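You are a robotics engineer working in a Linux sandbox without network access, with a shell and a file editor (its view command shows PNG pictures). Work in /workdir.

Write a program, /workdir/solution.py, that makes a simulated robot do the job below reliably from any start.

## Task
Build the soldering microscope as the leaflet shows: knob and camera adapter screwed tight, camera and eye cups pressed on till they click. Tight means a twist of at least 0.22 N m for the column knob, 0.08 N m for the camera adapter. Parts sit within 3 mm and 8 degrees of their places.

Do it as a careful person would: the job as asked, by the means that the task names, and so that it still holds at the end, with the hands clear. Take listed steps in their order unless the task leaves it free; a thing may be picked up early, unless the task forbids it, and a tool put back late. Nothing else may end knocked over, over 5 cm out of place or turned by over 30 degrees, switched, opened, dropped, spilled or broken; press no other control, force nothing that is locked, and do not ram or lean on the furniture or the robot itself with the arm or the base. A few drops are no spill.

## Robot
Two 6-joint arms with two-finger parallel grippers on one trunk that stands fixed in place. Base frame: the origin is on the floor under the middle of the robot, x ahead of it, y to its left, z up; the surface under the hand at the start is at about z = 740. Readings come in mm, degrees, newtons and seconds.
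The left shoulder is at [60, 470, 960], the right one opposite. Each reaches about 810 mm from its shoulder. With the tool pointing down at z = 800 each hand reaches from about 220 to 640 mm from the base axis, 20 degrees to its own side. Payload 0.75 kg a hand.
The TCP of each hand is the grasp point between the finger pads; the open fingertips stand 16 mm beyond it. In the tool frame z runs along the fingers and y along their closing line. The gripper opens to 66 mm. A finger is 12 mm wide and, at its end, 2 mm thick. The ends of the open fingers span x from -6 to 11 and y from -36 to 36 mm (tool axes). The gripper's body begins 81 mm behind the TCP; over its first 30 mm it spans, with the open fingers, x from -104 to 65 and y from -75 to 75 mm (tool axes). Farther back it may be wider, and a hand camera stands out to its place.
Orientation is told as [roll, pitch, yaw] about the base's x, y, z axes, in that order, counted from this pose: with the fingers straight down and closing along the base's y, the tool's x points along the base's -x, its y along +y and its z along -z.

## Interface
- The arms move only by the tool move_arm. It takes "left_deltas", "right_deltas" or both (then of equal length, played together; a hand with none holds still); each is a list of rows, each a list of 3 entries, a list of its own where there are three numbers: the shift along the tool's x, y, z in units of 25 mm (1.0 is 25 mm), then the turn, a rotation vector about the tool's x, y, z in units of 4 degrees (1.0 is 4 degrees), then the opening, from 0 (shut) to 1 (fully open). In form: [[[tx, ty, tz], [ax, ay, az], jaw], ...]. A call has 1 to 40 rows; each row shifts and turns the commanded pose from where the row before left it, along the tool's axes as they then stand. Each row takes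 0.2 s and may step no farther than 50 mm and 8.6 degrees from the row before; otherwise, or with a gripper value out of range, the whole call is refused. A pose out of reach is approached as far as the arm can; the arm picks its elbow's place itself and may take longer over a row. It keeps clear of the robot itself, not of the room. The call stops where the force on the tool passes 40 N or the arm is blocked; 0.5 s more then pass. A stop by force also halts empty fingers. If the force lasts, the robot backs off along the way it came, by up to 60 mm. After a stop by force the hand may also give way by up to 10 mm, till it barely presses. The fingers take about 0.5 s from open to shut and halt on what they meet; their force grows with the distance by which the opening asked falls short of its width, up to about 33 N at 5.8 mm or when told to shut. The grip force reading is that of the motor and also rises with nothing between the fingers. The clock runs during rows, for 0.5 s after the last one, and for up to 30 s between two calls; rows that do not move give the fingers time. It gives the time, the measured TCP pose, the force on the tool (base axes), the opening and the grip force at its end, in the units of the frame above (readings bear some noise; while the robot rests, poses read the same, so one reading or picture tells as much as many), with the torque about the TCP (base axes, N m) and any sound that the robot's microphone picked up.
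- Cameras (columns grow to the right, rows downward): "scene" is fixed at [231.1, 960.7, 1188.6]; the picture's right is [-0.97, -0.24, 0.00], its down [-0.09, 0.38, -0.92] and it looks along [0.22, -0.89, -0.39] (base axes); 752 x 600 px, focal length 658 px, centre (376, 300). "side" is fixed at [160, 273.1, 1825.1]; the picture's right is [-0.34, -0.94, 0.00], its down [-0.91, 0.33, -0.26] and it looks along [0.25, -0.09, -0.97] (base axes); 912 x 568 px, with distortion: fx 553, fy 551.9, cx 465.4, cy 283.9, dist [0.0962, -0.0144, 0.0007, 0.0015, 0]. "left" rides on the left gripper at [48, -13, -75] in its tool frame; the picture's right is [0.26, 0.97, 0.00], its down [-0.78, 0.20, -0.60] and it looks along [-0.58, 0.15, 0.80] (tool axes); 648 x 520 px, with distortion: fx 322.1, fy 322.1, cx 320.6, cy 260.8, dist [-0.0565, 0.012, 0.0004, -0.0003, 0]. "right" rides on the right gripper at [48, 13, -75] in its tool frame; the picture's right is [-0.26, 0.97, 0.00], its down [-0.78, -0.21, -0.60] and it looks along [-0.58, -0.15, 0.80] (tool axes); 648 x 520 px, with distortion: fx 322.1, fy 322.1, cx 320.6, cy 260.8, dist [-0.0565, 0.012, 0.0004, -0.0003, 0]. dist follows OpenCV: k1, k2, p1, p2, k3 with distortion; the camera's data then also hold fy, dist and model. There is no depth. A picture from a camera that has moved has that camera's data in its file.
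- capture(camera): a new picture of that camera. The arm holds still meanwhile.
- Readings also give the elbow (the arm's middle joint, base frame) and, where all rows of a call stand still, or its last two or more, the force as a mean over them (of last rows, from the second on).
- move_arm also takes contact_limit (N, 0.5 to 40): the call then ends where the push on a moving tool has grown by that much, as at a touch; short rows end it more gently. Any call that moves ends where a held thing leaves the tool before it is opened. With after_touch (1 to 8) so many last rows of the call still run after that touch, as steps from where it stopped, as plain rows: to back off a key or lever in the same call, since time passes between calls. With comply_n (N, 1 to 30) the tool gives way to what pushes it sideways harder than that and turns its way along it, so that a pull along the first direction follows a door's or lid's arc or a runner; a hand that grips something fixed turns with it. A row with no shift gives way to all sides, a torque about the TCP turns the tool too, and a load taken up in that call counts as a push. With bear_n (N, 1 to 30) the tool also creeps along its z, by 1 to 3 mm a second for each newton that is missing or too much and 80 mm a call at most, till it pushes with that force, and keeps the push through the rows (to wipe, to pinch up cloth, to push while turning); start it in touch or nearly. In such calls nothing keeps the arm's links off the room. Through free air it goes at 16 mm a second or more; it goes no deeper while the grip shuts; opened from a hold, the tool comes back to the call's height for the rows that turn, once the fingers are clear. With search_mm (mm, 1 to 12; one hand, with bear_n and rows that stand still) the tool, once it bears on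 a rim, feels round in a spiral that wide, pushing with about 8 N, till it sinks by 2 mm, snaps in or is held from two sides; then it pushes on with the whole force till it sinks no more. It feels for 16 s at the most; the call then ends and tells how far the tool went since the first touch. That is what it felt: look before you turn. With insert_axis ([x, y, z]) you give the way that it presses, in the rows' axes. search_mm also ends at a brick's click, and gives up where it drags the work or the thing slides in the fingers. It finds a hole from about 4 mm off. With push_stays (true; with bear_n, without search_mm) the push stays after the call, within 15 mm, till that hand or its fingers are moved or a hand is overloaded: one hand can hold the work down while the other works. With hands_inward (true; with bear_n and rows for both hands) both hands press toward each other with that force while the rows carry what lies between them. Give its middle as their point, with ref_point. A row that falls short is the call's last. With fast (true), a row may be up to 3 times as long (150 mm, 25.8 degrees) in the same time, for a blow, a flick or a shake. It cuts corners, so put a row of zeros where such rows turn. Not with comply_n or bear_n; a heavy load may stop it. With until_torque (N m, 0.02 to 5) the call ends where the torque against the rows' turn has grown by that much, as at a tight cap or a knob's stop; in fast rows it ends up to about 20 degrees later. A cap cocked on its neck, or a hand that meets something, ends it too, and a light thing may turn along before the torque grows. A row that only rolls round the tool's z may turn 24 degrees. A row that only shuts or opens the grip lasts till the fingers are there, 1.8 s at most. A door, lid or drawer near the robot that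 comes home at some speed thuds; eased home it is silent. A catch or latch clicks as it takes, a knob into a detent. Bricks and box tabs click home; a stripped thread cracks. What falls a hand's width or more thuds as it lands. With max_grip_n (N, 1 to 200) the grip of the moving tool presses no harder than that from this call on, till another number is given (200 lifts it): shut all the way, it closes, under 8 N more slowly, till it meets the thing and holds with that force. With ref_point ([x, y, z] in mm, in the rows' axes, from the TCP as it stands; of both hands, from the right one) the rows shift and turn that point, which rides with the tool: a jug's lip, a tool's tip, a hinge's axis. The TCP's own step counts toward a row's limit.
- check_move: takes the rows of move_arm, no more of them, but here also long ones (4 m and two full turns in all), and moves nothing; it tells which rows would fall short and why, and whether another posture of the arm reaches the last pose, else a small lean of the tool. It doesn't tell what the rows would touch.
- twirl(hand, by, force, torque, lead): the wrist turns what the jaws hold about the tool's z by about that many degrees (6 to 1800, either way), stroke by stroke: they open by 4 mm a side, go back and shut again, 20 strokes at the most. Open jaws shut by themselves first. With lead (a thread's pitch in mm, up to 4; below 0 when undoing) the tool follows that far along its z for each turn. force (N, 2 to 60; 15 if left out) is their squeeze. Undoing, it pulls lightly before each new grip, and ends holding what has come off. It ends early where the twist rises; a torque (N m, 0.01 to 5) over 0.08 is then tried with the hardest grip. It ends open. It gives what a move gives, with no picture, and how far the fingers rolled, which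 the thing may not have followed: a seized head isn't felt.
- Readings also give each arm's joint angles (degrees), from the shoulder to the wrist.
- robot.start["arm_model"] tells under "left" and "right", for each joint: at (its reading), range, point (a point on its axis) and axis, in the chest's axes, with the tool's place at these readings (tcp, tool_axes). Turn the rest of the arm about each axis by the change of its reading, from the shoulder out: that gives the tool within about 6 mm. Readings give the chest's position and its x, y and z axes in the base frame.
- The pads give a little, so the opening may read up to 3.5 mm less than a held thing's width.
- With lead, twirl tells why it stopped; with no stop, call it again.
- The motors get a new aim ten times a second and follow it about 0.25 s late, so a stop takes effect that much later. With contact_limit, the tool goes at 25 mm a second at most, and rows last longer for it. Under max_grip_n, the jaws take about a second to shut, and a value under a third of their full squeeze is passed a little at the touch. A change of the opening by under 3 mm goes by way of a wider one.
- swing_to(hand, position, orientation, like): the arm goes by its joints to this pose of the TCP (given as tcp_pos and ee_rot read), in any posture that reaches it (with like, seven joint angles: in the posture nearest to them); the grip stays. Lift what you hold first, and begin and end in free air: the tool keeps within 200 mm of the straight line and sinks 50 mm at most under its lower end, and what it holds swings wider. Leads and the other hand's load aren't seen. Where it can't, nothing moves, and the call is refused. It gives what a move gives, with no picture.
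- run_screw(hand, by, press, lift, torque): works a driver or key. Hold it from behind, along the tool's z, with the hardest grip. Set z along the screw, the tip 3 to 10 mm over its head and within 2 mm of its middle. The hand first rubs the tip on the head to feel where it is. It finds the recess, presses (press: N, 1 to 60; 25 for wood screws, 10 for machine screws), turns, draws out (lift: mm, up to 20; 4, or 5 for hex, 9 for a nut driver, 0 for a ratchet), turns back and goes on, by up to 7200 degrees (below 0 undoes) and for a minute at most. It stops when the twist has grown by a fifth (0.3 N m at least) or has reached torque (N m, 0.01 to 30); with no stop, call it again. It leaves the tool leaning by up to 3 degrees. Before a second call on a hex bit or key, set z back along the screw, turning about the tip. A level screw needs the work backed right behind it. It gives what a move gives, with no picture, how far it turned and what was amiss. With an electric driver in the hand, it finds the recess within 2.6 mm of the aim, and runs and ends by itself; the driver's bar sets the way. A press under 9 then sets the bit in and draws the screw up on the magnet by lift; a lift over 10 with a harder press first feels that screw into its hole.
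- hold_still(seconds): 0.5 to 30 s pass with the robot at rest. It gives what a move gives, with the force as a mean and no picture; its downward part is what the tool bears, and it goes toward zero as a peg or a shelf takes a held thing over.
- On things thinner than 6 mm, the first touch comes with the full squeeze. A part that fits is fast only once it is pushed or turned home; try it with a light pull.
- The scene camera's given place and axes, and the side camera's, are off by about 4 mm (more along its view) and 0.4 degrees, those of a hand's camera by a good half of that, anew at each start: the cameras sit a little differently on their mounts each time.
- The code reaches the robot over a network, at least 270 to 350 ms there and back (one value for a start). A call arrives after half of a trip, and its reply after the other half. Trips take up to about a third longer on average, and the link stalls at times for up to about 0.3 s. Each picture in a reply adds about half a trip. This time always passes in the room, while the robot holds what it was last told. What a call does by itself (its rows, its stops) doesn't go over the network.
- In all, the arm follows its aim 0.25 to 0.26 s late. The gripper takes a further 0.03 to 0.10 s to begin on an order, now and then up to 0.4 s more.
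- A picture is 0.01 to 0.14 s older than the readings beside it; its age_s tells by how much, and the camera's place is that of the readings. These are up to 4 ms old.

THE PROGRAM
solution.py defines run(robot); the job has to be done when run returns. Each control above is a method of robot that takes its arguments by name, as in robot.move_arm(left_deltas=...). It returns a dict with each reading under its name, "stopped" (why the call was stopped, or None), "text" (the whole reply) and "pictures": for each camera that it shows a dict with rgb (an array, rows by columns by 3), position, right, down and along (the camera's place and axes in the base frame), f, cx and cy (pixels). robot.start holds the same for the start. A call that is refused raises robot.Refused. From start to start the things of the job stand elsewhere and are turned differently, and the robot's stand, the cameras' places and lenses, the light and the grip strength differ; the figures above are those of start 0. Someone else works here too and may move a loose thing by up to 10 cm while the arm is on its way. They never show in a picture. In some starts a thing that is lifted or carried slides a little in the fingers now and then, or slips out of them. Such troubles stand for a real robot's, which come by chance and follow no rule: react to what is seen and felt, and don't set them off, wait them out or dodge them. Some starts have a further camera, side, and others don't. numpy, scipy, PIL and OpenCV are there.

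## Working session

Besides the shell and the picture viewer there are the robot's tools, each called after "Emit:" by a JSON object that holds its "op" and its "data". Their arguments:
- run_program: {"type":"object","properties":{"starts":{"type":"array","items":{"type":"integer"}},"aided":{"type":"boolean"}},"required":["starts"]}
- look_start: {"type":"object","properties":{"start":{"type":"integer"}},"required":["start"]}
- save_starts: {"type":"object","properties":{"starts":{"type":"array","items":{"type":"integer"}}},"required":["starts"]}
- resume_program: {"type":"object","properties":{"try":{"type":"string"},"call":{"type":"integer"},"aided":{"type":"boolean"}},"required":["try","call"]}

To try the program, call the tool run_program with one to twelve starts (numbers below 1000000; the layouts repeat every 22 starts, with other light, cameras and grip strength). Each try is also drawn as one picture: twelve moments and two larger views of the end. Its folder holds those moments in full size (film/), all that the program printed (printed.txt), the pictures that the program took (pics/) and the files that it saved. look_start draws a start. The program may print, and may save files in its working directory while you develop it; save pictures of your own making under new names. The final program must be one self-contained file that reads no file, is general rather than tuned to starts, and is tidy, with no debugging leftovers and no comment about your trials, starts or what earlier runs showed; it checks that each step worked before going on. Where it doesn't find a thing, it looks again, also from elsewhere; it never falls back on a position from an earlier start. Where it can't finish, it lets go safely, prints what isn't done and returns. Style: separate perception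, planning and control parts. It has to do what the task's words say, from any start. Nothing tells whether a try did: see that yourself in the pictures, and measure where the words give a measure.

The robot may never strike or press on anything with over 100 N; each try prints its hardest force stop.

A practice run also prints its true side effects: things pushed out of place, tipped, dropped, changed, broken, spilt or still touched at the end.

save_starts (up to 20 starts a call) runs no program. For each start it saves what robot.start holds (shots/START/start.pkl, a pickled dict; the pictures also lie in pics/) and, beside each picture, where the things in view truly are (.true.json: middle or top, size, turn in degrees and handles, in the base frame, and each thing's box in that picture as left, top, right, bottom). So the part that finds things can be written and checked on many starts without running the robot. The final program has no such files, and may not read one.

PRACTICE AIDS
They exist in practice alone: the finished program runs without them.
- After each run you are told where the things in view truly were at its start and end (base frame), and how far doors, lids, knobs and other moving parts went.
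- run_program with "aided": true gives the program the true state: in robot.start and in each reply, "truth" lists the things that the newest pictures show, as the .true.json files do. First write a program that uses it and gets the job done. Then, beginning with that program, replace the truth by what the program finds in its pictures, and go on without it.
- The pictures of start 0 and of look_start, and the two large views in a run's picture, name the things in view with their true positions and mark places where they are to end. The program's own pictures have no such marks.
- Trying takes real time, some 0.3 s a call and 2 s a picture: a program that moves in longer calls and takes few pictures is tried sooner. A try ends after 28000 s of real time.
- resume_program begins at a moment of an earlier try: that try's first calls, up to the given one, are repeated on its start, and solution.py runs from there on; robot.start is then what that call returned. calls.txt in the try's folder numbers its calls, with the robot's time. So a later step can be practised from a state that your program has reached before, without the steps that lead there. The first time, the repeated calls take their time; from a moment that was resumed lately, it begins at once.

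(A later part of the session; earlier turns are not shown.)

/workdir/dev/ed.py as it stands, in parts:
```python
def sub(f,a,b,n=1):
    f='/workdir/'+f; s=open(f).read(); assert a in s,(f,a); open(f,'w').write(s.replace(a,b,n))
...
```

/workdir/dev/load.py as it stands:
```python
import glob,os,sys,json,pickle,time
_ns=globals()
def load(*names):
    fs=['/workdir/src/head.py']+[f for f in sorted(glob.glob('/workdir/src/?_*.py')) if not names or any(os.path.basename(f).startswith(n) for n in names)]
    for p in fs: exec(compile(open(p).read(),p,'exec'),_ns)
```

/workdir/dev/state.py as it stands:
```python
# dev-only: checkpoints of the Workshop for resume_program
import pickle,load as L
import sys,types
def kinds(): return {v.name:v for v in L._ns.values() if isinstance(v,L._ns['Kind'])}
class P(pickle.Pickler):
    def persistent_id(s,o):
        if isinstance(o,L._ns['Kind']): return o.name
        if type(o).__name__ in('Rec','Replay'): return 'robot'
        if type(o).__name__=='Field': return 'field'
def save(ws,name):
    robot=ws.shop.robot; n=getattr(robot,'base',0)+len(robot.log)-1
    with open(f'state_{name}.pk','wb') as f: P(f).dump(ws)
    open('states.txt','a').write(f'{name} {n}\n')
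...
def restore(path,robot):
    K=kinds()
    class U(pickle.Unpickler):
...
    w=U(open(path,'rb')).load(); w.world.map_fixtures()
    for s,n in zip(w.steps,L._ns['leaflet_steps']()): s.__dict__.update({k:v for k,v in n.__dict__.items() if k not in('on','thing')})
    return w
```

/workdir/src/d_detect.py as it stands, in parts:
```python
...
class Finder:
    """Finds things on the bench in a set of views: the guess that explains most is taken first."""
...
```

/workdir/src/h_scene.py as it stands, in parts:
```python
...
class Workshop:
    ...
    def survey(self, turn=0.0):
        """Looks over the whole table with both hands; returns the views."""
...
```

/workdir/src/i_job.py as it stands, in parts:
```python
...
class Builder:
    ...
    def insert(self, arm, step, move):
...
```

```bash
cd /workdir; cat src/f_grasps.py
```

```text
# ======================================================================================
# Planning: where the parts belong, how to grip them, and which hand takes them there
# ======================================================================================


class Step:
    """One step of the leaflet: a kind of part and its seat, in the frame of the part that bears it or of the stand.

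    The part meets its mate `travel` above the seat; the fingers may let go `drop` above it.
    """

    def __init__(self, kind, seat, travel, on=None, drop=0.0, torque=0.0, clicks=False):
        self.kind, self.seat, self.travel, self.on = kind, seat, travel, on
        self.drop, self.torque, self.clicks = drop, torque, clicks
        self.mouth, self.thing = np.array([COLUMN_X * (kind in (RING_LIGHT, FOCUS_ARM)), 0.0, 0.0]), None

    def goal(self, world):
        return (world.stand.pose if self.on is None else self.on.frame(world)) @ self.seat

    def way_out(self, world, thing, spare):
        """The shift that takes a part off this mate, or else just up, with some room to spare."""
        seat = self.goal(world) @ pose(self.mouth)
        mouth = apply(inverse(seat), apply(thing.pose, self.mouth if thing.pose[2, 2] > 0 else 2 * thing.kind.middle))
        if norm(mouth[:2]) < 6 and -5 < mouth[2] < self.travel + 5:
            return seat[:3, 2] * (self.travel - mouth[2] + spare)
        return 2 * spare * UP

    def frame(self, world):
        """Pose of the seated part; a round one is given the turn of its seat."""
        goal, actual = self.goal(world), self.thing.pose
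        if not self.kind.is_round:
            return actual
        return pose(actual[:3, 3], swing(goal[:3, 2], actual[:3, 2]) @ goal[:3, :3])


def leaflet_steps():
    def on_column(z):
        return pose((COLUMN_X, 0, z))

    sides = (-1, 1)
    light = Step(RING_LIGHT, pose((0, 0, 119.4)), 92.8)
    holder = Step(FOCUS_ARM, pose((0, 0, 165.4)), 46.8)
    zoom = Step(ZOOM, pose((0, 0, -14.8)), 32.2, holder)
    head = Step(HEAD, pose((0, 0, 69.8)), 8.2, zoom)
    adapter = Step(ADAPTER, pose((8.3, 0, 31.6)), 5.2, head, torque=0.08)
    eyepieces = [Step(EYEPIECE, pose((-20.4, 33 * side, 31.6), rot_y(-30)) @ pose((0, 0, 7.1)), 22, head) for side in sides]
    return [Step(PLATE, pose((0, 0, 22.7)), 4.5, drop=2.5),
            *(Step(CLIP, pose((42, 34 * side, BASE_TOP)), 8) for side in sides),
            *(Step(LAMP, pose((0, 69 * side, BASE_TOP), rot_z(-90 * side)), 14) for side in sides),
            light, Step(LENS, pose((0, 0, 5.5)), 10, light), Step(SLEEVE, on_column(143.4), 68.8), holder,
            Step(WASHER, on_column(209.4), 2.8, drop=2.0), Step(KNOB, on_column(213.4), 6.6, torque=0.22),
            zoom, head, adapter, Step(CAMERA, pose((0, 0, 32.1)), 5.8, adapter, clicks=True), *eyepieces,
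            *(Step(CUP, pose((0, 0, 43.8)), 5.4, eyepiece, clicks=True) for eyepiece in eyepieces)]


ALL_ROUND = range(0, 360, 15)
PAD = np.array([(x, 0, z) for x in np.arange(-8.5, 13) for z in np.arange(-3.5, 17)
                if -1.6 - 0.35 * (16.5 - z) < x < 8.4 + 0.2 * (17.5 - z)])
FINGERTIP = FINGER_SKIN[FINGER_SKIN[:, 2] > -2]
FINGER_SHANK = FINGER_SKIN[FINGER_SKIN[:, 2] <= -2]


def patch(width, span, tips, frame=None, turns=(0,), cost=0.0, from_below=False, slack=14.0):
    """Grips across a surface that spans a range of heights along the z of a frame: (tool pose, width, opening, contact, cost).

    The fingers lean by any angle, reach down to one of the heights `tips`, and have the surface amid their pads.
    """
    frames = [pose() if frame is None else frame]
    frames += [frames[0] @ pose(UP * sum(span), rot_x(180))] * from_below
    grips = []
    for lean, roll, tip in itertools.product(range(0, 91, 10), (0, 180), tips):
        axes = rot_y(-lean) @ TOOL_DOWN @ rot_z(roll)
        lowest = min(axes[2] @ TIP_FRONT, axes[2] @ TIP_BACK)
        heights = PAD @ axes[2] - lowest + tip
        touching = PAD[(heights > span[0]) & (heights < span[1])]
        if len(touching) > 8:
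            tool = pose((-touching.mean(0) @ axes[0], 0, tip - lowest), axes)
            grips += [(base @ pose(rotation=rot_z(turn)) @ tool, width, min(width + slack, FULL_OPENING), touching.mean(0),
                       cost + 6 / math.sqrt(len(touching)))
                      for base, turn in itertools.product(frames, turns)]
    return grips


def patches(kind):
    hub, across = pose((COLUMN_X, 0, 0)), (90, 270)
    if kind is HEAD:
        grips = [patch(58, (9, 32), (11, 17), pose((-3.7, y, 0)), across, abs(y) / 40) for y in (-36, -18, 0, 18, 36)]
        return sum(grips + [patch(29.6, (6, 29), (10, 15), pose((-20.4, y, 31.6), rot_y(-30)), ALL_ROUND, 1.5) for y in (-33, 33)], [])
    if kind is RING_LIGHT:
        return patch(39.6, (0, 24), (13,), hub, ALL_ROUND) + sum((patch(27.4, (1, 11.7), (2.5,), pose((x, 0, 0)), (0, 180)) for x in (61, 70)), [])
    if kind is FOCUS_ARM:
        return patch(37.4, (8, 23), (14.5,), pose((63.2, 0, 21.6), rot_y(-47)), (0, 180), slack=8.0)
    if kind is LAMP:
        return (patch(25.6, (0, 15.5), (3,), None, ALL_ROUND, from_below=True)
                + patch(17.6, (16, 40), (18,), None, ALL_ROUND, 0.3, from_below=True))
    return patch(*{PLATE: (56, (0, 9), (2.5, 3.5), None, across),
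                   CLIP: (15.8, (9.7, 15.5), (8,), None, ALL_ROUND),
                   LENS: (55.6, (10.3, 19), (8, 12)),
                   SLEEVE: (35.6, (0, 22), (3, 8)),
                   WASHER: (37.4, (0, 4), (-3, -1, 0.8)),
                   KNOB: (39.6, (10, 22), (7, 11, 14)),
                   ZOOM: (57.8, (32.2, 69.6), (36, 45, 54)),
                   ADAPTER: (31.3, (0, 31.5), (7, 14, 20)),
                   CAMERA: (44, (8.5, 32), (8, 14, 19)),
                   EYEPIECE: (29.7, (22, 43.8), (21, 26, 30)),
                   CUP: (34, (0, 13), (1.5, 3))}[kind], from_below=kind.is_round and not kind.reversible)


def room_of(field, tools, opening):
    """How much of the wanted clearance the hand has in each of some poses: little at its tips, more behind."""
    body, room = np.r_[BODY_SKIN, WRIST_SKIN], np.full(len(tools), 1.0)
    stages = ((field.coarse, body[::9]), (field.fine, both_fingers(FINGERTIP, opening)),
              (field.coarse, both_fingers(FINGER_SHANK, opening)), (field.coarse, body))
    for measure, points in stages:
        alive = room > LEAST_ROOM
        room[alive] = np.minimum(room[alive], least(measure, tools[alive], points, np.minimum(5.2 - 0.16 * points[:, 2], 18)))
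    return room


LEAST_ROOM, GRIP_TWIST = 0.25, 37.0


class Grips:
    """The ways to hold a kind of part: tool poses in its frame, with their widths and costs."""

    def __init__(self, kind):
        poses, widths, openings, contacts, costs = (np.array(column) for column in zip(*patches(kind)))
        field = Field(kind.skin.min(0) - 24, kind.skin.max(0) + 24, 2.0).plus(kind.solid)
        middles = np.einsum("nij,nj->ni", poses[:, :3, :3], contacts) + poses[:, :3, 3]
        twists = kind.weight * np.abs((np.cross(kind.centre - middles, UP) * poses[:, :3, 1]).sum(1))
        keep = (least(field.coarse, poses, BODY_SKIN) > 8) & (twists < GRIP_TWIST)
        for width, opening in np.unique(np.c_[widths, openings], axis=0):
            for back, gap in ((0, width + 5), *((back, opening) for back in (0, 10, 20, 32, 45))):
                chosen = keep & (widths == width)
                keep[chosen] = least(field.fine, poses[chosen], both_fingers(FINGER_SKIN, gap) - back * UP) > (2.5 if gap > width + 8 else 0.5)
        self.poses, self.widths, self.openings, self.contacts = poses[keep], widths[keep], openings[keep], contacts[keep]
        self.costs = (costs + 2 * (twists / GRIP_TWIST) ** 2)[keep]

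    def __len__(self):
        return len(self.poses)


grips_of = functools.cache(Grips)


def likenesses(kind, where):
    """The turns, in a part's own frame, after which it looks the same; a round one's first has its y level."""
    start = math.degrees(math.atan2(where[2, 1], where[2, 0])) if kind.is_round else 0.0
    turns = [pose(rotation=rot_z(start + turn)) for turn in np.arange(0, 360, kind.period or 15)]
    flips = [pose(), pose(2 * kind.middle * UP, rot_x(180))][:1 + kind.reversible]
    return np.array([turn @ flip for flip in flips for turn in turns])


class Site:
    """A pose of a part, with the cost of each grip of each hand there, and the likeness with which it is least."""

    def __init__(self, kind, where, cost=0.0):
        self.pose, self.cost, self.likenesses = where, cost, likenesses(kind, where)
        self.costs, self.choice = None, None


class Move:
    """One carry: a hand takes a part, with the tool at `grip` in its frame, lifts it and brings it to the pose `goal`."""

    def __init__(self, hand, grips, index, likeness, lift, goal, is_final):
        self.hand, self.index, self.grip = hand, index, likeness @ grips.poses[index]
        self.lift, self.goal, self.is_final = lift, goal, is_final
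        self.width, self.opening, self.contact = grips.widths[index], grips.openings[index], grips.contacts[index]


class Planner:
    """Finds the carries that take a part to its seat, if need be by way of free places on the bench."""

    REGRASP, GOOD_ENOUGH = 3.0, 3.5

    def __init__(self, world, calibrations, thing):
        self.world, self.calibrations, self.thing, self.kind = world, calibrations, thing, thing.kind
        self.grips = grips_of(thing.kind)
        self.field = world.field([thing])

    def rate(self, site, rises, wanted=None, strokes=False):
        """Rates the grips at a site; the part also has to be in reach when shifted by each of `rises`."""
        grips, wanted = self.grips, np.ones(len(self.grips), bool) if wanted is None else wanted
        tools = (site.pose @ site.likenesses)[:, None] @ grips.poses[wanted]
        openings = np.broadcast_to(grips.openings[wanted], tools.shape[:2])
        costs = np.full((len(HANDS),) + tools.shape[:2], np.inf)
        above = tools[..., 2, 3] - 100 * tools[..., 2, 2] > TABLE_Z + 40
        for index, hand in enumerate(HANDS):
            joints = self.calibrations[hand].rough_joints
            postures = np.array([joints(tools[above] + pose(rise) - pose()) for rise in rises] + [joints(tools[above] @ pose(-40 * UP))])
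            twisted = np.ptp(np.nan_to_num(postures), axis=0).max(-1) > 50
            costs[index, above] = awkwardness(postures).max(0) + np.where(twisted, np.inf, 0)
        for opening in np.unique(grips.openings):
            chosen = np.isfinite(costs).any(0) & (openings == opening)
            room = room_of(self.field, tools[chosen], opening)
            costs[:, chosen] += np.where(room > LEAST_ROOM, 5 * (1 - room) ** 2, np.inf)
        if strokes:
            ahead = np.maximum.accumulate([np.roll(costs, k, 1) for k in range(8)])
            costs = np.min([ahead[k] + 6 / k for k in range(2, 8)], 0)
        site.costs, site.choice = np.full((len(HANDS), len(grips)), np.inf), np.zeros((len(HANDS), len(grips)), int)
        site.costs[:, wanted], site.choice[:, wanted] = costs.min(1) + grips.costs[wanted] / 2, costs.argmin(1)
        return site

    def free_spots(self):
        """Places on the mat or the bench, in the mat's frame, spread out and with the most room round them."""
        spots = corners(np.arange(BENCH_X[0] + 25, 130, 12), np.arange(-470, 471, 12), (0,))
        ring = np.array([rot_z(turn) @ (1, 0, 0) for turn in range(0, 360, 15)])
        around = spots[:, None] + ring * (0.6 * self.kind.radius + 8)
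        spots[:, 2] = ground_height(*spots.T[:2])
        spots = spots[(ground_height(around[..., 0], around[..., 1]) == spots[:, 2:]).all(1) & (spots[:, 2] < BASE_TOP)]
        others = [t.solid for t in self.world.things() if t not in (self.thing, self.world.mat)] + self.world.clutter
        room, chosen = Solid.union(others).distance(apply(self.world.mat.pose, spots + 8 * UP), 110.0), []
        while len(chosen) < 16 and room.max() > 0.5 * self.kind.radius + 14:
            chosen.append(spots[(np.minimum(room, self.kind.radius + 45) - 0.02 * np.abs(spots[:, 1])).argmax()])
            room[np.linalg.norm(spots - chosen[-1], axis=1) < 70] = 0
        return chosen

    def resting_places(self, rests):
        """Sites where the part can be set down clear of the mat's edge and of other things."""
        kind, mat, sites = self.kind, self.world.mat.pose, []
        for spot, rest in itertools.product(self.free_spots(), rests):
            upright = rest[2, 2] > 0.99
            for yaw in range(0, int(kind.period or (1 if abs(rest[2, 2]) > 0.99 else 360)), 30):
                axes = rot_z(yaw) @ rest
                skin = (kind.skin - kind.middle) @ axes.T
                place = spot - skin[:, 2].min() * UP
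                if (ground_height(*(skin * 1.15 + place).T[:2]) == spot[2]).all():
                    gap = self.field.coarse(apply(mat, (skin + place) * [1, 1, 0] + (spot[2] + 16) * UP)).min()
                    if gap > 10:
                        sites.append(Site(kind, mat @ pose(place - axes @ kind.middle, axes), self.REGRASP + 3 * (not upright)))
        return sites

    def plan(self, step):
        """The cost of the best way to the seat of a step and its first carry; None for that if there is no way."""
        seat, lifts = step.goal(self.world), (0 * UP, 50 * UP)
        lift = step.way_out(self.world, self.thing, 25.0)
        source = self.rate(Site(self.kind, self.thing.pose), (0 * UP, lift))
        for failed in self.thing.shunned:
            alike = (self.grips.poses[:, :3, :3] * self.grips.poses[failed.index, :3, :3]).sum((1, 2)) - 3
            source.costs[HANDS.index(failed.hand)] += 2.5 * np.exp(6 * alike)
        target = self.rate(Site(self.kind, seat @ pose(step.drop * UP)), (0 * UP, (step.travel + 25) * seat[:3, 2]), strokes=step.torque > 0)
        usable = np.isfinite(np.minimum(source.costs, target.costs)).any(0)
        options, onward = [(target, target.costs)], target.costs
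        for rests, wanted, rounds, enough in ((self.kind.rests[:1], usable, 1, self.GOOD_ENOUGH), (self.kind.rests, None, 2, 12.0)):
            if (source.costs + onward).min() > enough:
                stops = [self.rate(site, lifts, wanted) for site in self.resting_places(rests)]
                for _ in range(rounds):
                    options += [(site, site.costs + site.cost + (site.costs + onward).min()) for site in stops]
                    onward = np.min([costs for _, costs in options], 0)
        best = np.unravel_index((source.costs + onward).argmin(), onward.shape)
        cost, site = source.costs[best] + onward[best], min(options, key=lambda option: option[1][best])[0]
        if np.isinf(cost):
            return cost, None
        taken, left = source.likenesses[source.choice[best]], site.likenesses[site.choice[best]]
        goal = (seat if site is target else site.pose) @ left @ inverse(taken)
        return cost, Move(HANDS[best[0]], self.grips, best[1], taken, lift, goal, site is target)

    def put_away(self, hand, place, move):
        """A pose on the bench at which a hand can leave the part, which it holds at a place in its tool frame."""
        self.grips = copy.copy(self.grips)
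        self.grips.poses, self.grips.openings, self.grips.costs = inverse(place)[None], np.array([move.opening]), np.zeros(1)
        sites, hand = [self.rate(site, (0 * UP, 50 * UP)) for site in self.resting_places(self.kind.rests)], HANDS.index(hand)
        site = min(sites, key=lambda site: site.cost + site.costs[hand, 0], default=None)
        if site is None or np.isinf(site.costs[hand, 0]):
            raise Setback(f"there is no room to put the {self.kind.name} down")
        return site.pose @ site.likenesses[site.choice[hand, 0]]
```

```bash
cd /workdir; cat src/h_scene.py; cat dev/c.py; cat dev/o4.py
```

```text
# ======================================================================================
# Control: taking the arms round the room, and looking
# ======================================================================================


class Workshop:
    """The two arms and what they know of the table."""

    def __init__(self, robot):
        self.robot, self.world = robot, World()
        self.arms = {hand: Arm(robot, hand) for hand in HANDS}
        for hand, arm in self.arms.items():
            arm.partner = self.arms[OTHER[hand]]

    def space(self, arm):
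        """The room as an arm meets it now."""
        load = None if arm.held is None else apply(arm.hold.place, arm.held.kind.skin)
        field = self.world.field([arm.held], [arm.partner.solid])
        return Space(arm.calibration, field, max(arm.opening, arm.jaw * FULL_OPENING), load)

    def try_to_go(self, arm, postures, space=None):
        """Takes an arm to the first of some joint postures to which it has a free route; tells whether it had."""
        space = space or self.space(arm)
        routes = (space.route(arm.q, q) for q in itertools.islice((q for q in postures if q is not None), 4))
        route = next(filter(None, routes), None)
        if route is not None:
            arm.travel(*route)
            if arm.stopped:
                raise Setback(f"the {arm.hand} arm was stopped on its way: {arm.stopped}")
        return route is not None

    def go(self, arm, tools):
        """Takes the tool to the first of some poses that leaves it room, or else to the roomiest."""
        space = self.space(arm)
        postures = [q for q in map(arm.calibration.joints, tools) if q is not None]
        if not self.try_to_go(arm, sorted(postures, key=lambda q: -min(space.gap(q), 17.0)), space):
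            raise Setback(f"the {arm.hand} arm finds no free way")

    def face(self, arm, point, distances, direction, near=None, unhidden=True):
        """Points a hand's camera at a point; tells whether that could be done."""
        space = self.space(arm)
        obstacles = Solid.union([self.world.obstacles([arm.held, arm.partner.held]), arm.partner.solid]) if unhidden else None
        return self.try_to_go(arm, space.lookouts(point, distances, direction, arm.q if near is None else near, obstacles), space)

    def park(self, arm):
        """Takes an arm out of the way, if it has a free route."""
        return np.abs(arm.q - PARKED).max() < 6 or self.try_to_go(arm, [PARKED])

    def take_arm(self, hand):
        """The arm of that side, with the other one out of its way."""
        arm = self.arms[hand]
        if not (self.park(arm.partner) or (self.park(arm) and self.park(arm.partner))):
            raise Setback(f"the {arm.partner.hand} arm finds no way out")
        return arm

    def shot(self, arm):
        """A picture from a hand's camera, with what both arms hide in it."""
        view, other = arm.picture(), arm.partner
        camera = inverse(arm.tool @ arm.calibration.mount)
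        view.blockers = finger_blockers(camera @ arm.tool, arm.opening) + finger_blockers(camera @ other.tool, other.opening)
        view.blockers += other.solid.subset(np.s_[2:]).placed(camera).bounding_planes()
        return arm, view, arm.q

    def look(self, arm, things=(), helper=None, earlier=()):
        """Takes pictures, and fits the hands' cameras, what the first holds, the assembly and the given things to them."""
        seated = sorted((t for t in self.world.parts if t.seated), key=lambda t: t.solid.distance(arm.tool[None, :3, 3], 999)[0])
        shots = [self.shot(a) for a in (arm, helper) if a is not None]
        return self.interpret(shots, list(dict.fromkeys([*things, *seated[:4]])), earlier)

    def interpret(self, shots, things=(), earlier=()):
        """Fits cameras and things to new shots and earlier views, and learns from that where the arms truly are."""
        world, (holder, first, posture), marks = self.world, shots[0], [self.world.mat, self.world.stand, *things]
        changes = [arm.calibration.place(view, q) for arm, view, q in shots]
        views, hold = [view for _, view, _ in shots] + list(earlier), holder.hold
        before = {mover: mover.pose for mover in [*things, *views]}

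        def run_fit():
            for mover, where in before.items():
                mover.pose = where
            if hold is not None:
                hold.ready(first.pose @ inverse(holder.calibration.mount))
            return Fit(views, marks + [holder.held] * (hold is not None), world, holder.held).run()

        fit = run_fit()
        if hold is not None:
            if hold.has_slipped(fit, holder.calibration.mount):
                fit = run_fit()
            hold.take_in(fit, holder.calibration.mount)
        placed = False
        for (arm, view, _), change in reversed(list(zip(shots, changes))):
            found, expected = fit.tally(marks, [view])
            placed = found > max(25, 0.5 * expected) or (placed and fit.support(holder.held, views[1:]) > 0.5)
            if placed:
                arm.calibration.learn(change, twist_between(before[view], view.pose), view.cov, fit.cov_of(view))
                view.cov = fit.cov_of(view)
            else:
                view.pose = before[view]
        for thing in things:
            if fit.support(thing) < 0.5:
                thing.pose = before[thing]
        if hold is not None:
            holder.held.pose = holder.calibration.tool(posture) @ hold.place
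        return fit

    def watch(self, holder, point):
        """Brings the other hand's camera to where it sees a point from aside of the holder's line of sight."""
        helper, across = holder.partner, unit(holder.tool[:3, 1] * [1, 1, 0])
        natural = unit((point - shoulder(helper.hand)) * [1, 1, 0])
        direction = unit(across * np.sign(across @ natural) + natural) - 0.4 * UP
        return helper if self.face(helper, point, (150, 190, 250, 320), direction) else None

    def locate_stand(self):
        """Finds the mat with the stand on it; its pose then anchors everything else."""
        pictures = {name: picture for name, picture in self.robot.start["pictures"].items() if name not in HANDS}
        for _ in range(3):
            views = [View(picture) for picture in pictures.values()]
            where = find_mat(views)
            if where is not None:
                both = Thing(MAT_WITH_STAND, where, spread((8, 8, 0), (0, 0, 1.5)))
                Fit(views, [both], self.world).run()
                self.world.mat.pose = self.world.stand.pose = both.pose
                return
            pictures = {name: self.robot.capture(camera=name)["pictures"][name] for name in pictures}
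        raise Setback("the mat is not in sight")

    def sweep(self, arm, spots, turn=0.0):
        """Shots from above of some points of the bench, each from its distance and from a side of its own."""
        shots = []
        for index, (point, distance) in enumerate(spots):
            direction = unit(point - shoulder(arm.hand)) * [0.5, 0.5, 0] + rot_z(140 * index + turn) @ [0.25, 0, -1]
            if self.face(arm, point, (distance, distance + 70), direction, unhidden=False):
                shots.append(self.shot(arm))
        return shots

    def survey(self, turn=0.0):
        """Looks over the whole table with both hands; returns the views."""
        views = []
        for hand in HANDS:
            arm, side = self.take_arm(hand), SIDE[hand]
            spots = [((0, 40 * side), 360), ((-50, 0), 330)]
            for row, y in enumerate((80, 200, 320, 450)):
                spots += [((x, y * side), 265 + x / 8) for x in (-140, 20, 180)[::1 - 2 * (row % 2)]]
            shots = self.sweep(arm, [(apply(self.world.mat.pose, (*spot, 15)), distance) for spot, distance in spots], turn)
            if not arm.calibration.is_mounted:
                arm.calibration.mount = fit_mount(hand, [(view, arm.opening) for _, view, _ in shots[::3]])
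                arm.calibration.is_mounted = True
                for _, view, _ in shots:
                    view.blockers = finger_blockers(inverse(arm.calibration.mount), arm.opening)
            views += [self.interpret([shot]).views[0] for shot in shots]
        return views

    def take_stock(self):
        """Finds all that is on the table, with the arms kept well above it meanwhile."""
        world = self.world
        self.locate_stand()
        behind = apply(world.stand.pose, (COLUMN_X + 90, 0, 0))[0]
        world.clutter = [Solid.of(box((190, 1300), (-1200, 1200), (TABLE_Z, TABLE_Z + 85), WOOD)
                                  + box((behind, 1300), (-1200, 1200), (TABLE_Z, TABLE_Z + 280), WOOD))]
        world.map_fixtures()
        finder = Finder(self.survey(), world)
        world.clutter = []
        finder.find_leaflet()
        finder.find_cloths()
        finder.find(world.parts)
        world.map_fixtures()

    def search(self, point=None, turn=0.0):
        """Looks for the parts that have gone astray, round a point or else all over the table."""
        world = self.world
        for arm in self.arms.values():
            arm.jaw = 1.0
        if point is None:
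            views = self.survey(turn)
        else:
            arm = self.take_arm(min(HANDS, key=lambda hand: norm(point - shoulder(hand))))
            spots = [(np.r_[point[:2], TABLE_Z + 20] + rot_z(turn + angle) @ (55, 0, 0), 270) for angle in (0, 90, 180, 270)]
            views = [self.interpret([shot]).views[0] for shot in self.sweep(arm, spots, turn)]
        if views:
            for thing in [t for t in world.parts if t.pose is not None and not t.seated]:
                world.loosen(thing)
                nearest = sorted(views, key=lambda view: norm(view.eye - thing.middle))[:4]
                where, fit = thing.pose, Fit(nearest, [thing], world).run(rough=False)
                if fit.support(thing) < 0.6:
                    thing.pose = None if fit.misses(thing) else where
            Finder(views, world).find([t for t in world.parts if t.pose is None])
import os; os.environ['OMP_NUM_THREADS']='1'; os.environ['OPENBLAS_NUM_THREADS']='1'
import sys; sys.path.insert(0,'/workdir/dev')
import load as L; L.load(); globals().update({k:v for k,v in L._ns.items() if not k.startswith('_')})
from rec import *
from mont import mont
cv2.setNumThreads(1)
np.set_printoptions(precision=2,suppress=True,linewidth=200)
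def TT(r,h):
    a,b,c=r[h+'_ee_rot']; return pose(r[h+'_tcp_pos'],rot_z(c)@rot_y(b)@rot_x(a)@TOOL_DOWN)
def fmt(a,w=6,p=2): return ''.join(f'{x:{w}.{p}f}' for x in a)
import json
def truth(s):
    seen={}
    for f in sorted(glob.glob(f'/workdir/shots/{s%22}/pics/*.true.json')):
        for t in json.load(open(f))['things']: seen[(t['name'],tuple(t['centre']))]=t
    return list(seen.values())
def kind_of(n): return [k for k in KIT if k.name in n and not(k is CAMERA)][0]
import state
def vs_truth(th):
    r=Rec.current; tr=r and r.truth
    tr=tr and (tr['things'] if isinstance(tr,dict) else tr)
    c=[np.array(t['centre']) for t in tr or [] if th is not None and th.pose is not None and th.kind.name in t['name'] and th.kind is not CAMERA]
    return 'T(%s)'%fmt(min((th.middle-x for x in c),key=norm),3,0) if c else ''
def note(*a):
    out=[]; th=None
    for x in a:
        if isinstance(x,Thing): th=x
        elif isinstance(x,Fit): out.append(vs_truth(th)+'['+' | '.join(('%d/%d '%tuple(x.tally([th],[v])) if th else '')+'bg %d/%d'%tuple(x.tally([t for t in x.things if t is not th],[v])) for v in x.views)+']')
        elif isinstance(x,np.ndarray): out.append('('+' '.join(f'{v:.1f}' for v in x.ravel())+')')
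        elif isinstance(x,float): out.append(f'{x:.1f}')
        else: out.append(str(x))
    r=Rec.current
    open('notes.txt','a').write((f'{r.base+len(r.log)-1} ' if r else '')+' '.join(out)+'\n')
def checkpoint(ws,name,extra=None):
    ws.extra=extra; state.save(ws,name)
L._ns.update(note=note,checkpoint=checkpoint)
def overlay(w,view,things,name):
    im=view.image[...,::-1].copy()
    for t in things:
        if t.pose is not None and view.inside(view.project(apply(t.pose,t.kind.skin))).any():
            e=Edges(view,t.solid,w.solids([t]),6,300)
            for u in e.uv: cv2.circle(im,(int(u[0]*4),int(u[1]*4)),3,(0,255,255) if t.kind in(MAT,STAND) else (255,0,255),-1,cv2.LINE_AA,shift=2)
    os.makedirs('ov',exist_ok=True); cv2.imwrite(f'ov/{name}.jpg',im)
def with_overlays():
    old=Workshop.interpret
    def new(self,shots,things=(),earlier=()):
        fit=old(self,shots,things,earlier)
        if len(fit.things)>2:
            for k,v in enumerate(fit.views[:len(shots)]): overlay(self.world,v,fit.things,self.robot.base+len(self.robot.log)-len(shots)+k)
        return fit
    Workshop.interpret=new
def resume(robot,run,name):
    base=dict(l.split() for l in open(f'/workdir/runs/{run}/states.txt'))[name]; open('base.txt','w').write(base+' '+run)
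    return state.restore(f'/workdir/runs/{run}/state_{name}.pk',Rec(robot,int(base)))
from c import *
r=Replay('/workdir/runs/021_start0'); os.chdir('/tmp')
b=Builder(r); t=time.time(); b.shop.take_stock(); print(time.time()-t)
for th in b.world.parts:
    c=[np.array(t['centre']) for t in truth(0) if th.kind.name in t['name']]
    print(th.kind.name, None if th.pose is None else (min((th.middle-x for x in c),key=norm,default=0), th.pose[:3,2]))
for s in b.steps[:6]: m=b.plan(s); print(s.kind.name,m.hand,m.is_final,m.lift)
print(b.planner(s.thing).put_away(m.hand,inverse(m.grip),m))
```

```bash
cd /workdir; cat src/i_job.py
```

```text
# ======================================================================================
# The job: building step by step
# ======================================================================================

SEATED = spread(0.3, (0.2, 0.2, 0.6))


class Mating:
    """A part on its way to its seat; its places are those of its mouth, in a frame at the mate's entrance."""

    def __init__(self, world, arm, step, move):
        self.world, self.arm, self.step = world, arm, step
        self.mouth = inverse(move.goal) @ step.goal(world) @ pose(step.mouth)

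    @property
    def gate(self):
        return self.step.goal(self.world) @ pose(self.step.mouth + self.step.travel * UP)

    @property
    def axis(self):
        return self.gate[:3, 2]

    @property
    def state(self):
        return inverse(self.gate) @ self.step.thing.pose @ self.mouth

    @property
    def offset(self):
        return self.state[:3, 3]

    @property
    def height(self):
        """How far the part is from its seat."""
        return self.offset[2] + self.step.travel

    def place(self, height, aside=(0, 0), turn=None):
        """The part's pose with its mouth at some height over the entrance."""
        return self.gate @ pose((*aside, height), turn) @ inverse(self.mouth)

    def tool(self, height, aside=(0, 0), turn=None):
        return self.place(height, aside, turn) @ inverse(self.arm.hold.place)

    def n(self, *a):
        note(*a, self.offset, f"h {self.height:.1f}", vec_of(self.state[:3, :3]), "F", self.arm.force, self.arm.stopped or "", self.arm.sound)


class Builder:
    """Takes the steps of the leaflet one by one; one arm works while the other watches or is parked."""

    ATTEMPTS = 7

    def __init__(self, robot):
        self.shop, self.steps = Workshop(robot), leaflet_steps()
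        self.world, self.arms = self.shop.world, self.shop.arms
        self.move, self.astray = None, None

    def planner(self, thing):
        return Planner(self.world, {hand: arm.calibration for hand, arm in self.arms.items()}, thing)

    def plan(self, step):
        """Chooses the part for a step and its next carry."""
        things = [t for t in self.world.parts if t.kind is step.kind and not t.seated and t.pose is not None]
        options = [(*self.planner(thing).plan(step), thing) for thing in things]
        _, move, thing = min(options, key=lambda option: option[0], default=(0, None, None))
        if move is None:
            raise Setback(f"there is no {step.kind.name} in reach")
        step.thing, self.move = thing, move
        return move

    def lose(self, thing, why):
        self.astray, thing.pose = thing.middle, None
        return Setback(f"the {thing.kind.name} {why}")

    def inspect(self, arm, thing, earlier=()):
        """Looks at a loose part and at those round it, and notes which are no longer there."""
        others = [t for t in self.world.parts if t.pose is not None and not t.seated and t is not thing]
        others = sorted(others, key=lambda t: norm(t.middle - thing.middle))[:0 if earlier else 3]
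        for loose in (thing, *others):
            self.world.loosen(loose, 2.0 if loose is thing else 0.7)
        fit = self.shop.look(arm, [thing, *others], earlier=earlier)
        note("inspect", thing, fit, *[f"{t.kind.name} {fit.tally([t])}" for t in others])
        for loose in (thing, *others):
            if fit.misses(loose, fit.views[:1], 0.45 if loose is thing else 0.25):
                raise self.lose(loose, "is not where it was")
        return fit.views[0]

    def pick(self, thing, move):
        """Takes a part up; returns the arm, or None if the part lies otherwise than was thought."""
        shop, planned = self.shop, thing.pose
        arm = shop.take_arm(move.hand)
        arm.jaw = move.opening / FULL_OPENING

        def tool(back):
            return thing.pose @ move.grip @ pose(-back * UP)

        sight, side = (tool(0) @ arm.calibration.mount)[:3, 2], tool(0)[:3, 1]
        slant = sight * [0.7, 0.7, 1] + side * math.copysign(0.6, side @ (thing.middle - shoulder(arm.hand))) - 0.2 * UP
        shop.face(arm, thing.middle, np.add((150, 200, 280), thing.kind.radius), slant, arm.calibration.joints(tool(30)))
        far = self.inspect(arm, thing)
        if thing.kind.difference(planned, thing.pose) > 6:
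            return None
        shop.go(arm, [tool(back) for back in (45, 60, 80)])
        if norm(arm.tool[:3, 3] - tool(0)[:3, 3]) > 54:
            arm.glide(tool(45), 10.0)
        run_up = RunUp(arm, tool(10), -tool(0)[:3, 2])
        run_up.to(tool(28))
        run_up.learn(tool(28), 0.9)
        self.inspect(arm, thing, [far])
        for _ in range(3):
            run_up.to(tool(0))
            miss = twist_between(tool(0), arm.tool)[:3]
            note("in", miss)
            if norm(miss) < 1.6 or arm.stopped:
                break
            run_up.learn(tool(0), 0.7)
        if norm(miss) > 3.5:
            raise Setback(f"the fingers do not get round the {thing.kind.name}")
        grip = inverse(arm.tool) @ thing.pose
        arm.set_jaw(0, 5)
        note("shut", move.width, arm.opening)
        if not -4.5 < arm.opening - move.width < 2.5:
            raise Setback(f"the fingers have not closed on the {thing.kind.name}")
        arm.hold = Hold(thing, shifted(grip, [0, -apply(grip, move.grip[:3, 3])[1], 0]), move.contact)
        arm.glide(shifted(arm.tool, move.lift))
        before = arm.hold.place
        note("held", thing, self.look(arm), twist_between(before, arm.hold.place))
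        return arm

    def look(self, arm, helper=None):
        """Looks at a held part, and makes sure that it is still there."""
        fit = self.shop.look(arm, (), helper)
        if arm.opening < self.move.width - 6:
            raise Setback(f"the {arm.held.kind.name} has slipped from the fingers")
        return fit

    def let_go(self, arm):
        arm.relax()
        thing, arm.hold = arm.held, None
        arm.set_jaw(self.move.opening, 4)
        arm.glide(arm.tool @ pose(-38 * UP), 10.0)
        return thing

    def set_down(self, arm, goal):
        def tool(rise):
            return shifted(goal, rise * UP) @ inverse(arm.hold.place)

        self.shop.go(arm, [tool(rise) for rise in (30, 50, 80)])
        self.look(arm)
        arm.glide(tool(-1.0), 7.0)
        for _ in range(2):
            if arm.held.pose[2, 3] > goal[2, 3] + 1.5:
                arm.glide(tool(-2.0), 3.0)
        note("down", twist_between(tool(0), arm.tool), arm.force)
        self.inspect(arm, self.let_go(arm))

    def enter(self, arm, mating):
        """Brings a held part's mouth into its mate; returns the arm that watches, if there is one."""
        shop, step, thing = self.shop, mating.step, arm.held
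        shop.go(arm, [mating.tool(height) for height in (30, 45)])
        mating.n("above", thing, self.look(arm))
        helper = shop.watch(arm, mating.gate[:3, 3] + 8 * mating.axis)
        run_up = RunUp(arm, mating.tool(0), mating.axis)
        for height, gain in ((15, 0.9), (4, 0.7)):
            run_up.to(mating.tool(height))
            run_up.learn(mating.tool(height), gain)
            mating.n("hover", thing, self.look(arm, helper))
        checkpoint(self, f"{self.steps.index(step)}hover", (mating, helper, run_up))
        depth, random = 5.0, np.random.default_rng(0)
        for attempt in range(14):
            aside = random.normal(size=2) * 0.06 * attempt
            run_up.to(mating.tool(-depth, aside))
            mating.n("try", aside)
            if mating.offset[2] < -min(2.2, 0.7 * step.travel):
                mating.n("in", thing, self.look(arm, helper))
                if mating.offset[2] < -min(1.8, 0.55 * step.travel) and norm(mating.offset[:2]) < 2.5:
                    return helper
            else:
                run_up.learn(mating.tool(0, aside), 0.6, mating.axis)
                if attempt % 3 == 1:
                    mating.n("look", thing, self.look(arm, helper))
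        raise Setback(f"the {thing.kind.name} does not go in")

    def slide_home(self, arm, mating, helper):
        step = mating.step
        if mating.height > 4:
            arm.glide(mating.tool(1 - step.travel), 7.0)
            mating.n("slid")
        for _ in range(3):
            arm.push(arm.postures_along(arm.line(mating.tool(-step.travel - 1.5), 3.0)), -3 * mating.axis)
            mating.n("pressed")
            if mating.height < 1 + step.drop:
                break
        mating.n("look", step.thing, self.look(arm, helper))

    def confirm(self, arm, mating, helper):
        """Looks at a part that was let go, and makes sure that it sits in its place."""
        step, thing = mating.step, mating.step.thing
        thing.cov = spread(1.5, 2.0)
        fit = self.shop.look(arm, [thing], helper)
        mating.n("left", thing, fit)
        if fit.support(thing) < 0.6:
            tilts = [None] + [rot_vec(rot_z(turn) @ (10, 0, 0)) for turn in (0, 90, 180, 270)]
            places = [mating.place(height, turn=tilt) for height in np.linspace(-step.travel, 0, 3) for tilt in tilts]
            if best_place(thing, places, spread(2.5, 4.0), fit.views, self.world) < 0.5:
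                raise self.lose(thing, "is not in its place")
            mating.n("found")
        if abs(mating.height) > 2 or norm(mating.offset[:2]) > 2.2 or angle_between(mating.state[:3, 2], UP) > 6:
            raise Setback(f"the {thing.kind.name} does not sit right")
        thing.cov, thing.seated = SEATED, True

    def insert(self, arm, step, move):
        mating = Mating(self.world, arm, step, move)
        if step.torque or step.clicks:
            self.shop.go(arm, [mating.tool(height) for height in (30, 45)])
            checkpoint(self, f"{self.steps.index(step)}above", mating)
            raise SystemExit
        helper = self.enter(arm, mating)
        checkpoint(self, f"{self.steps.index(step)}in", (mating, helper))
        self.slide_home(arm, mating, helper)
        self.let_go(arm)
        self.confirm(arm, mating, helper)

    def recover(self, step):
        """Gets the hands free after a setback."""
        for arm in self.arms.values():
            if arm.held is not None and arm.opening < self.move.width - 6:
                self.lose(arm.held, "has fallen")
                arm.hold = None
            if arm.held is not None:
                arm.relax()
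                arm.glide(shifted(arm.tool, step.way_out(self.world, arm.held, 20.0)))
                self.shop.park(arm.partner)
                self.look(arm)
                self.set_down(arm, self.planner(arm.held).put_away(arm.hand, arm.hold.place, self.move))
            elif arm.jaw == 0 or self.shop.space(arm).gap(arm.q) < 5:
                self.let_go(arm)

    def find_strays(self, step, attempt):
        def is_missing():
            return any(t.kind is step.kind and t.pose is None for t in self.world.parts)

        if self.astray is not None:
            point, self.astray = self.astray, None
            self.shop.search(point, 45 * attempt)
            note("searched", [t.kind.name for t in self.world.parts if t.pose is None])
        if is_missing():
            self.shop.search(None, 70 * (attempt + 1))
            note("surveyed", [t.kind.name for t in self.world.parts if t.pose is None])

    def carry(self, step):
        """Carries a part for a step to its seat, by way of the bench if need be."""
        for _ in range(6):
            move = self.plan(step)
            note("==", step.kind.name, move.hand, move.is_final, angle_between((move.goal @ move.grip)[:3, 2], -UP))
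            arm = self.pick(step.thing, move)
            if arm is not None:
                checkpoint(self, f"{self.steps.index(step)}held")
                if move.is_final:
                    return self.insert(arm, step, move)
                self.set_down(arm, move.goal)
        raise Setback(f"the {step.kind.name} does not get to its place")

    def do(self, step):
        for attempt in range(self.ATTEMPTS):
            try:
                if attempt:
                    self.recover(step)
                self.find_strays(step, attempt)
                return self.carry(step)
            except Setback as setback:
                note("SETBACK", setback)
                print(f"Trying again: {setback}.")
                if self.move is not None and step.thing is not None and step.thing.pose is not None:
                    step.thing.shunned.append(self.move)
        raise Setback(f"the {step.kind.name} could not be fitted")
```

```bash
cd /workdir; cat dev/ed.py dev/rec.py dev/state.py; python - <<'E'
import sys; sys.path.insert(0,'dev')
from ed import *
sub('src/h_scene.py','''        finder = Finder(self.survey(), world)
        world.clutter = []
''','''        views = self.survey()
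        world.clutter = []
        finder = Finder(views, world)
''')
E
cd dev; time python o4.py
```

```text
def sub(f,a,b,n=1):
    f='/workdir/'+f; s=open(f).read(); assert a in s,(f,a); open(f,'w').write(s.replace(a,b,n))
def cut(f,a,b,new=''):
    f='/workdir/'+f; s=open(f).read(); i=s.index(a); j=s.index(b,i+1) if b else len(s); open(f,'w').write(s[:i]+new+s[j:]); return s[i:j]
# dev-only: records calls, replays them offline
import pickle,time,glob,json,cv2,numpy as np,os
class Rec:
    current=None
    def __init__(s,robot,base=0): Rec.current=s; s.base=base; s._r=robot; s.start=robot.start; s.Refused=robot.Refused; s.log=[('start',{},s._strip(robot.start),0)]; s.t=0; s.truth=None; s.t0=time.time()
    def _strip(s,r):
        o={k:v for k,v in r.items() if k!='pictures'}
        o['pictures']={c:{**p,'rgb':cv2.imencode('.png',np.asarray(p['rgb']),[cv2.IMWRITE_PNG_COMPRESSION,1])[1]} for c,p in (r.get('pictures') or {}).items()}
        with open('log.pk','ab') as f: pickle.dump((getattr(s,'_last',('start',{})),o),f)
        return None
    def __getattr__(s,n):
        f=getattr(s._r,n)
        def g(**k):
            t=time.time(); r=f(**k); s.t+=time.time()-t; s.truth=r.get('truth') if n=='capture' else s.truth; s._last=(n,k); s.log.append((n,time.time()-t,s._strip(r))); return r
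        return g
def readlog(d,pics=True):
    out=[]
    with open(d+'/log.pk','rb') as f:
        while True:
            try: (n,k),r=pickle.load(f)
            except EOFError: return out
            out.append((n,k,r))
def unpack(r): return {**r,'pictures':{c:{**p,'rgb':cv2.imdecode(p['rgb'],1)} for c,p in r['pictures'].items()}}
class End(BaseException): pass
class Replay:
    class Refused(Exception): pass
    def __init__(s,d,i=0): s.L=readlog(d); s.start=unpack(s.L[0][2]); s.i=i
    def __getattr__(s,n):
        def g(**k):
            j=s.i+1
            if n=='capture':
                while j<len(s.L) and s.L[j][0]!='capture': j+=1
            elif j<len(s.L) and s.L[j][0]=='capture': return unpack([l for l in s.L[:j] if l[0]!='capture'][-1][2])
            if j>=len(s.L): raise End()
            s.i=j; return unpack(s.L[j][2])
        return g
# dev-only: checkpoints of the Workshop for resume_program
import pickle,load as L
import sys,types
def kinds(): return {v.name:v for v in L._ns.values() if isinstance(v,L._ns['Kind'])}
class P(pickle.Pickler):
    def persistent_id(s,o):
        if isinstance(o,L._ns['Kind']): return o.name
        if type(o).__name__ in('Rec','Replay'): return 'robot'
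        if type(o).__name__=='Field': return 'field'
def save(ws,name):
    robot=ws.shop.robot; n=getattr(robot,'base',0)+len(robot.log)-1
    with open(f'state_{name}.pk','wb') as f: P(f).dump(ws)
    open('states.txt','a').write(f'{name} {n}\n')
    import time; open('times.txt','a').write(f'{name} {n} wall {time.time()-robot.t0:.0f} calls {robot.t:.0f} cpu {time.process_time():.0f}\n')
def restore(path,robot):
    K=kinds()
    class U(pickle.Unpickler):
        def persistent_load(s,i): return robot if i=='robot' else None if i=='field' else K[i]
    w=U(open(path,'rb')).load(); w.world.map_fixtures()
    for s,n in zip(w.steps,L._ns['leaflet_steps']()): s.__dict__.update({k:v for k,v in n.__dict__.items() if k not in('on','thing')})
    return w
41.57824468612671
stage plate (array([ 1.39, -0.38,  1.21]), array([ 0.01, -0.  ,  1.  ]))
stage clip (array([ 1.34,  0.23, -0.15]), array([-0.12, -0.01,  0.99]))
stage clip (array([ 1.84,  0.79, -1.54]), array([ 0.1 ,  0.09, -0.99]))
spot lamp (array([ 0.56, -0.22, -0.15]), array([-0., -0.,  1.]))
spot lamp (array([ 1.18,  0.56, -0.43]), array([-0., -0.,  1.]))
ring light (array([ 1.28, -0.41, -0.13]), array([-0.  , -0.01,  1.  ]))
guard lens (array([0.46, 0.48, 0.58]), array([0., 0., 1.]))
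spacer sleeve (array([0.42, 0.33, 0.28]), array([0.01, 0.01, 1.  ]))
focus arm (array([ 1.74, -0.68, -0.48]), array([-0.  ,  0.1 ,  0.99]))
column washer (array([ 0.39,  0.52, -0.33]), array([-0.  ,  0.01,  1.  ]))
column knob (array([0.53, 0.37, 0.3 ]), array([0., 0., 1.]))
zoom body (array([ 0.33, -0.32,  0.32]), array([-0., -0.,  1.]))
prism head (array([ 0.54, -0.32,  0.31]), array([-0.,  0.,  1.]))
camera adapter (array([ 0.28, -0.28, -0.16]), array([0.01, 0.  , 1.  ]))
camera (array([-121.48, -278.36,   -7.77]), array([-0.03, -0.29,  0.96]))
eyepiece (array([1.01, 0.51, 0.57]), array([ 0., -0.,  1.]))
eyepiece (array([0.75, 0.61, 0.66]), array([0., 0., 1.]))
eye cup (0, array([0., 0., 1.]))
eye cup (0, array([-0., -0.,  1.]))
stage plate left True [ 0.  0. 50.]
stage clip left True [ 0.  0. 50.]
stage clip left True [ 0.  0. 50.]
spot lamp right True [ 0.  0. 50.]
spot lamp left True [ 0.  0. 50.]
ring light left True [ 0.  0. 50.]
[[  0.87   0.5   -0.   504.47]
 [ -0.5    0.87   0.   261.18]
 [  0.    -0.     1.   749.  ]
 [  0.     0.     0.     1.  ]]
real	1m0.594s
user	0m59.239s
sys	0m1.315s
```

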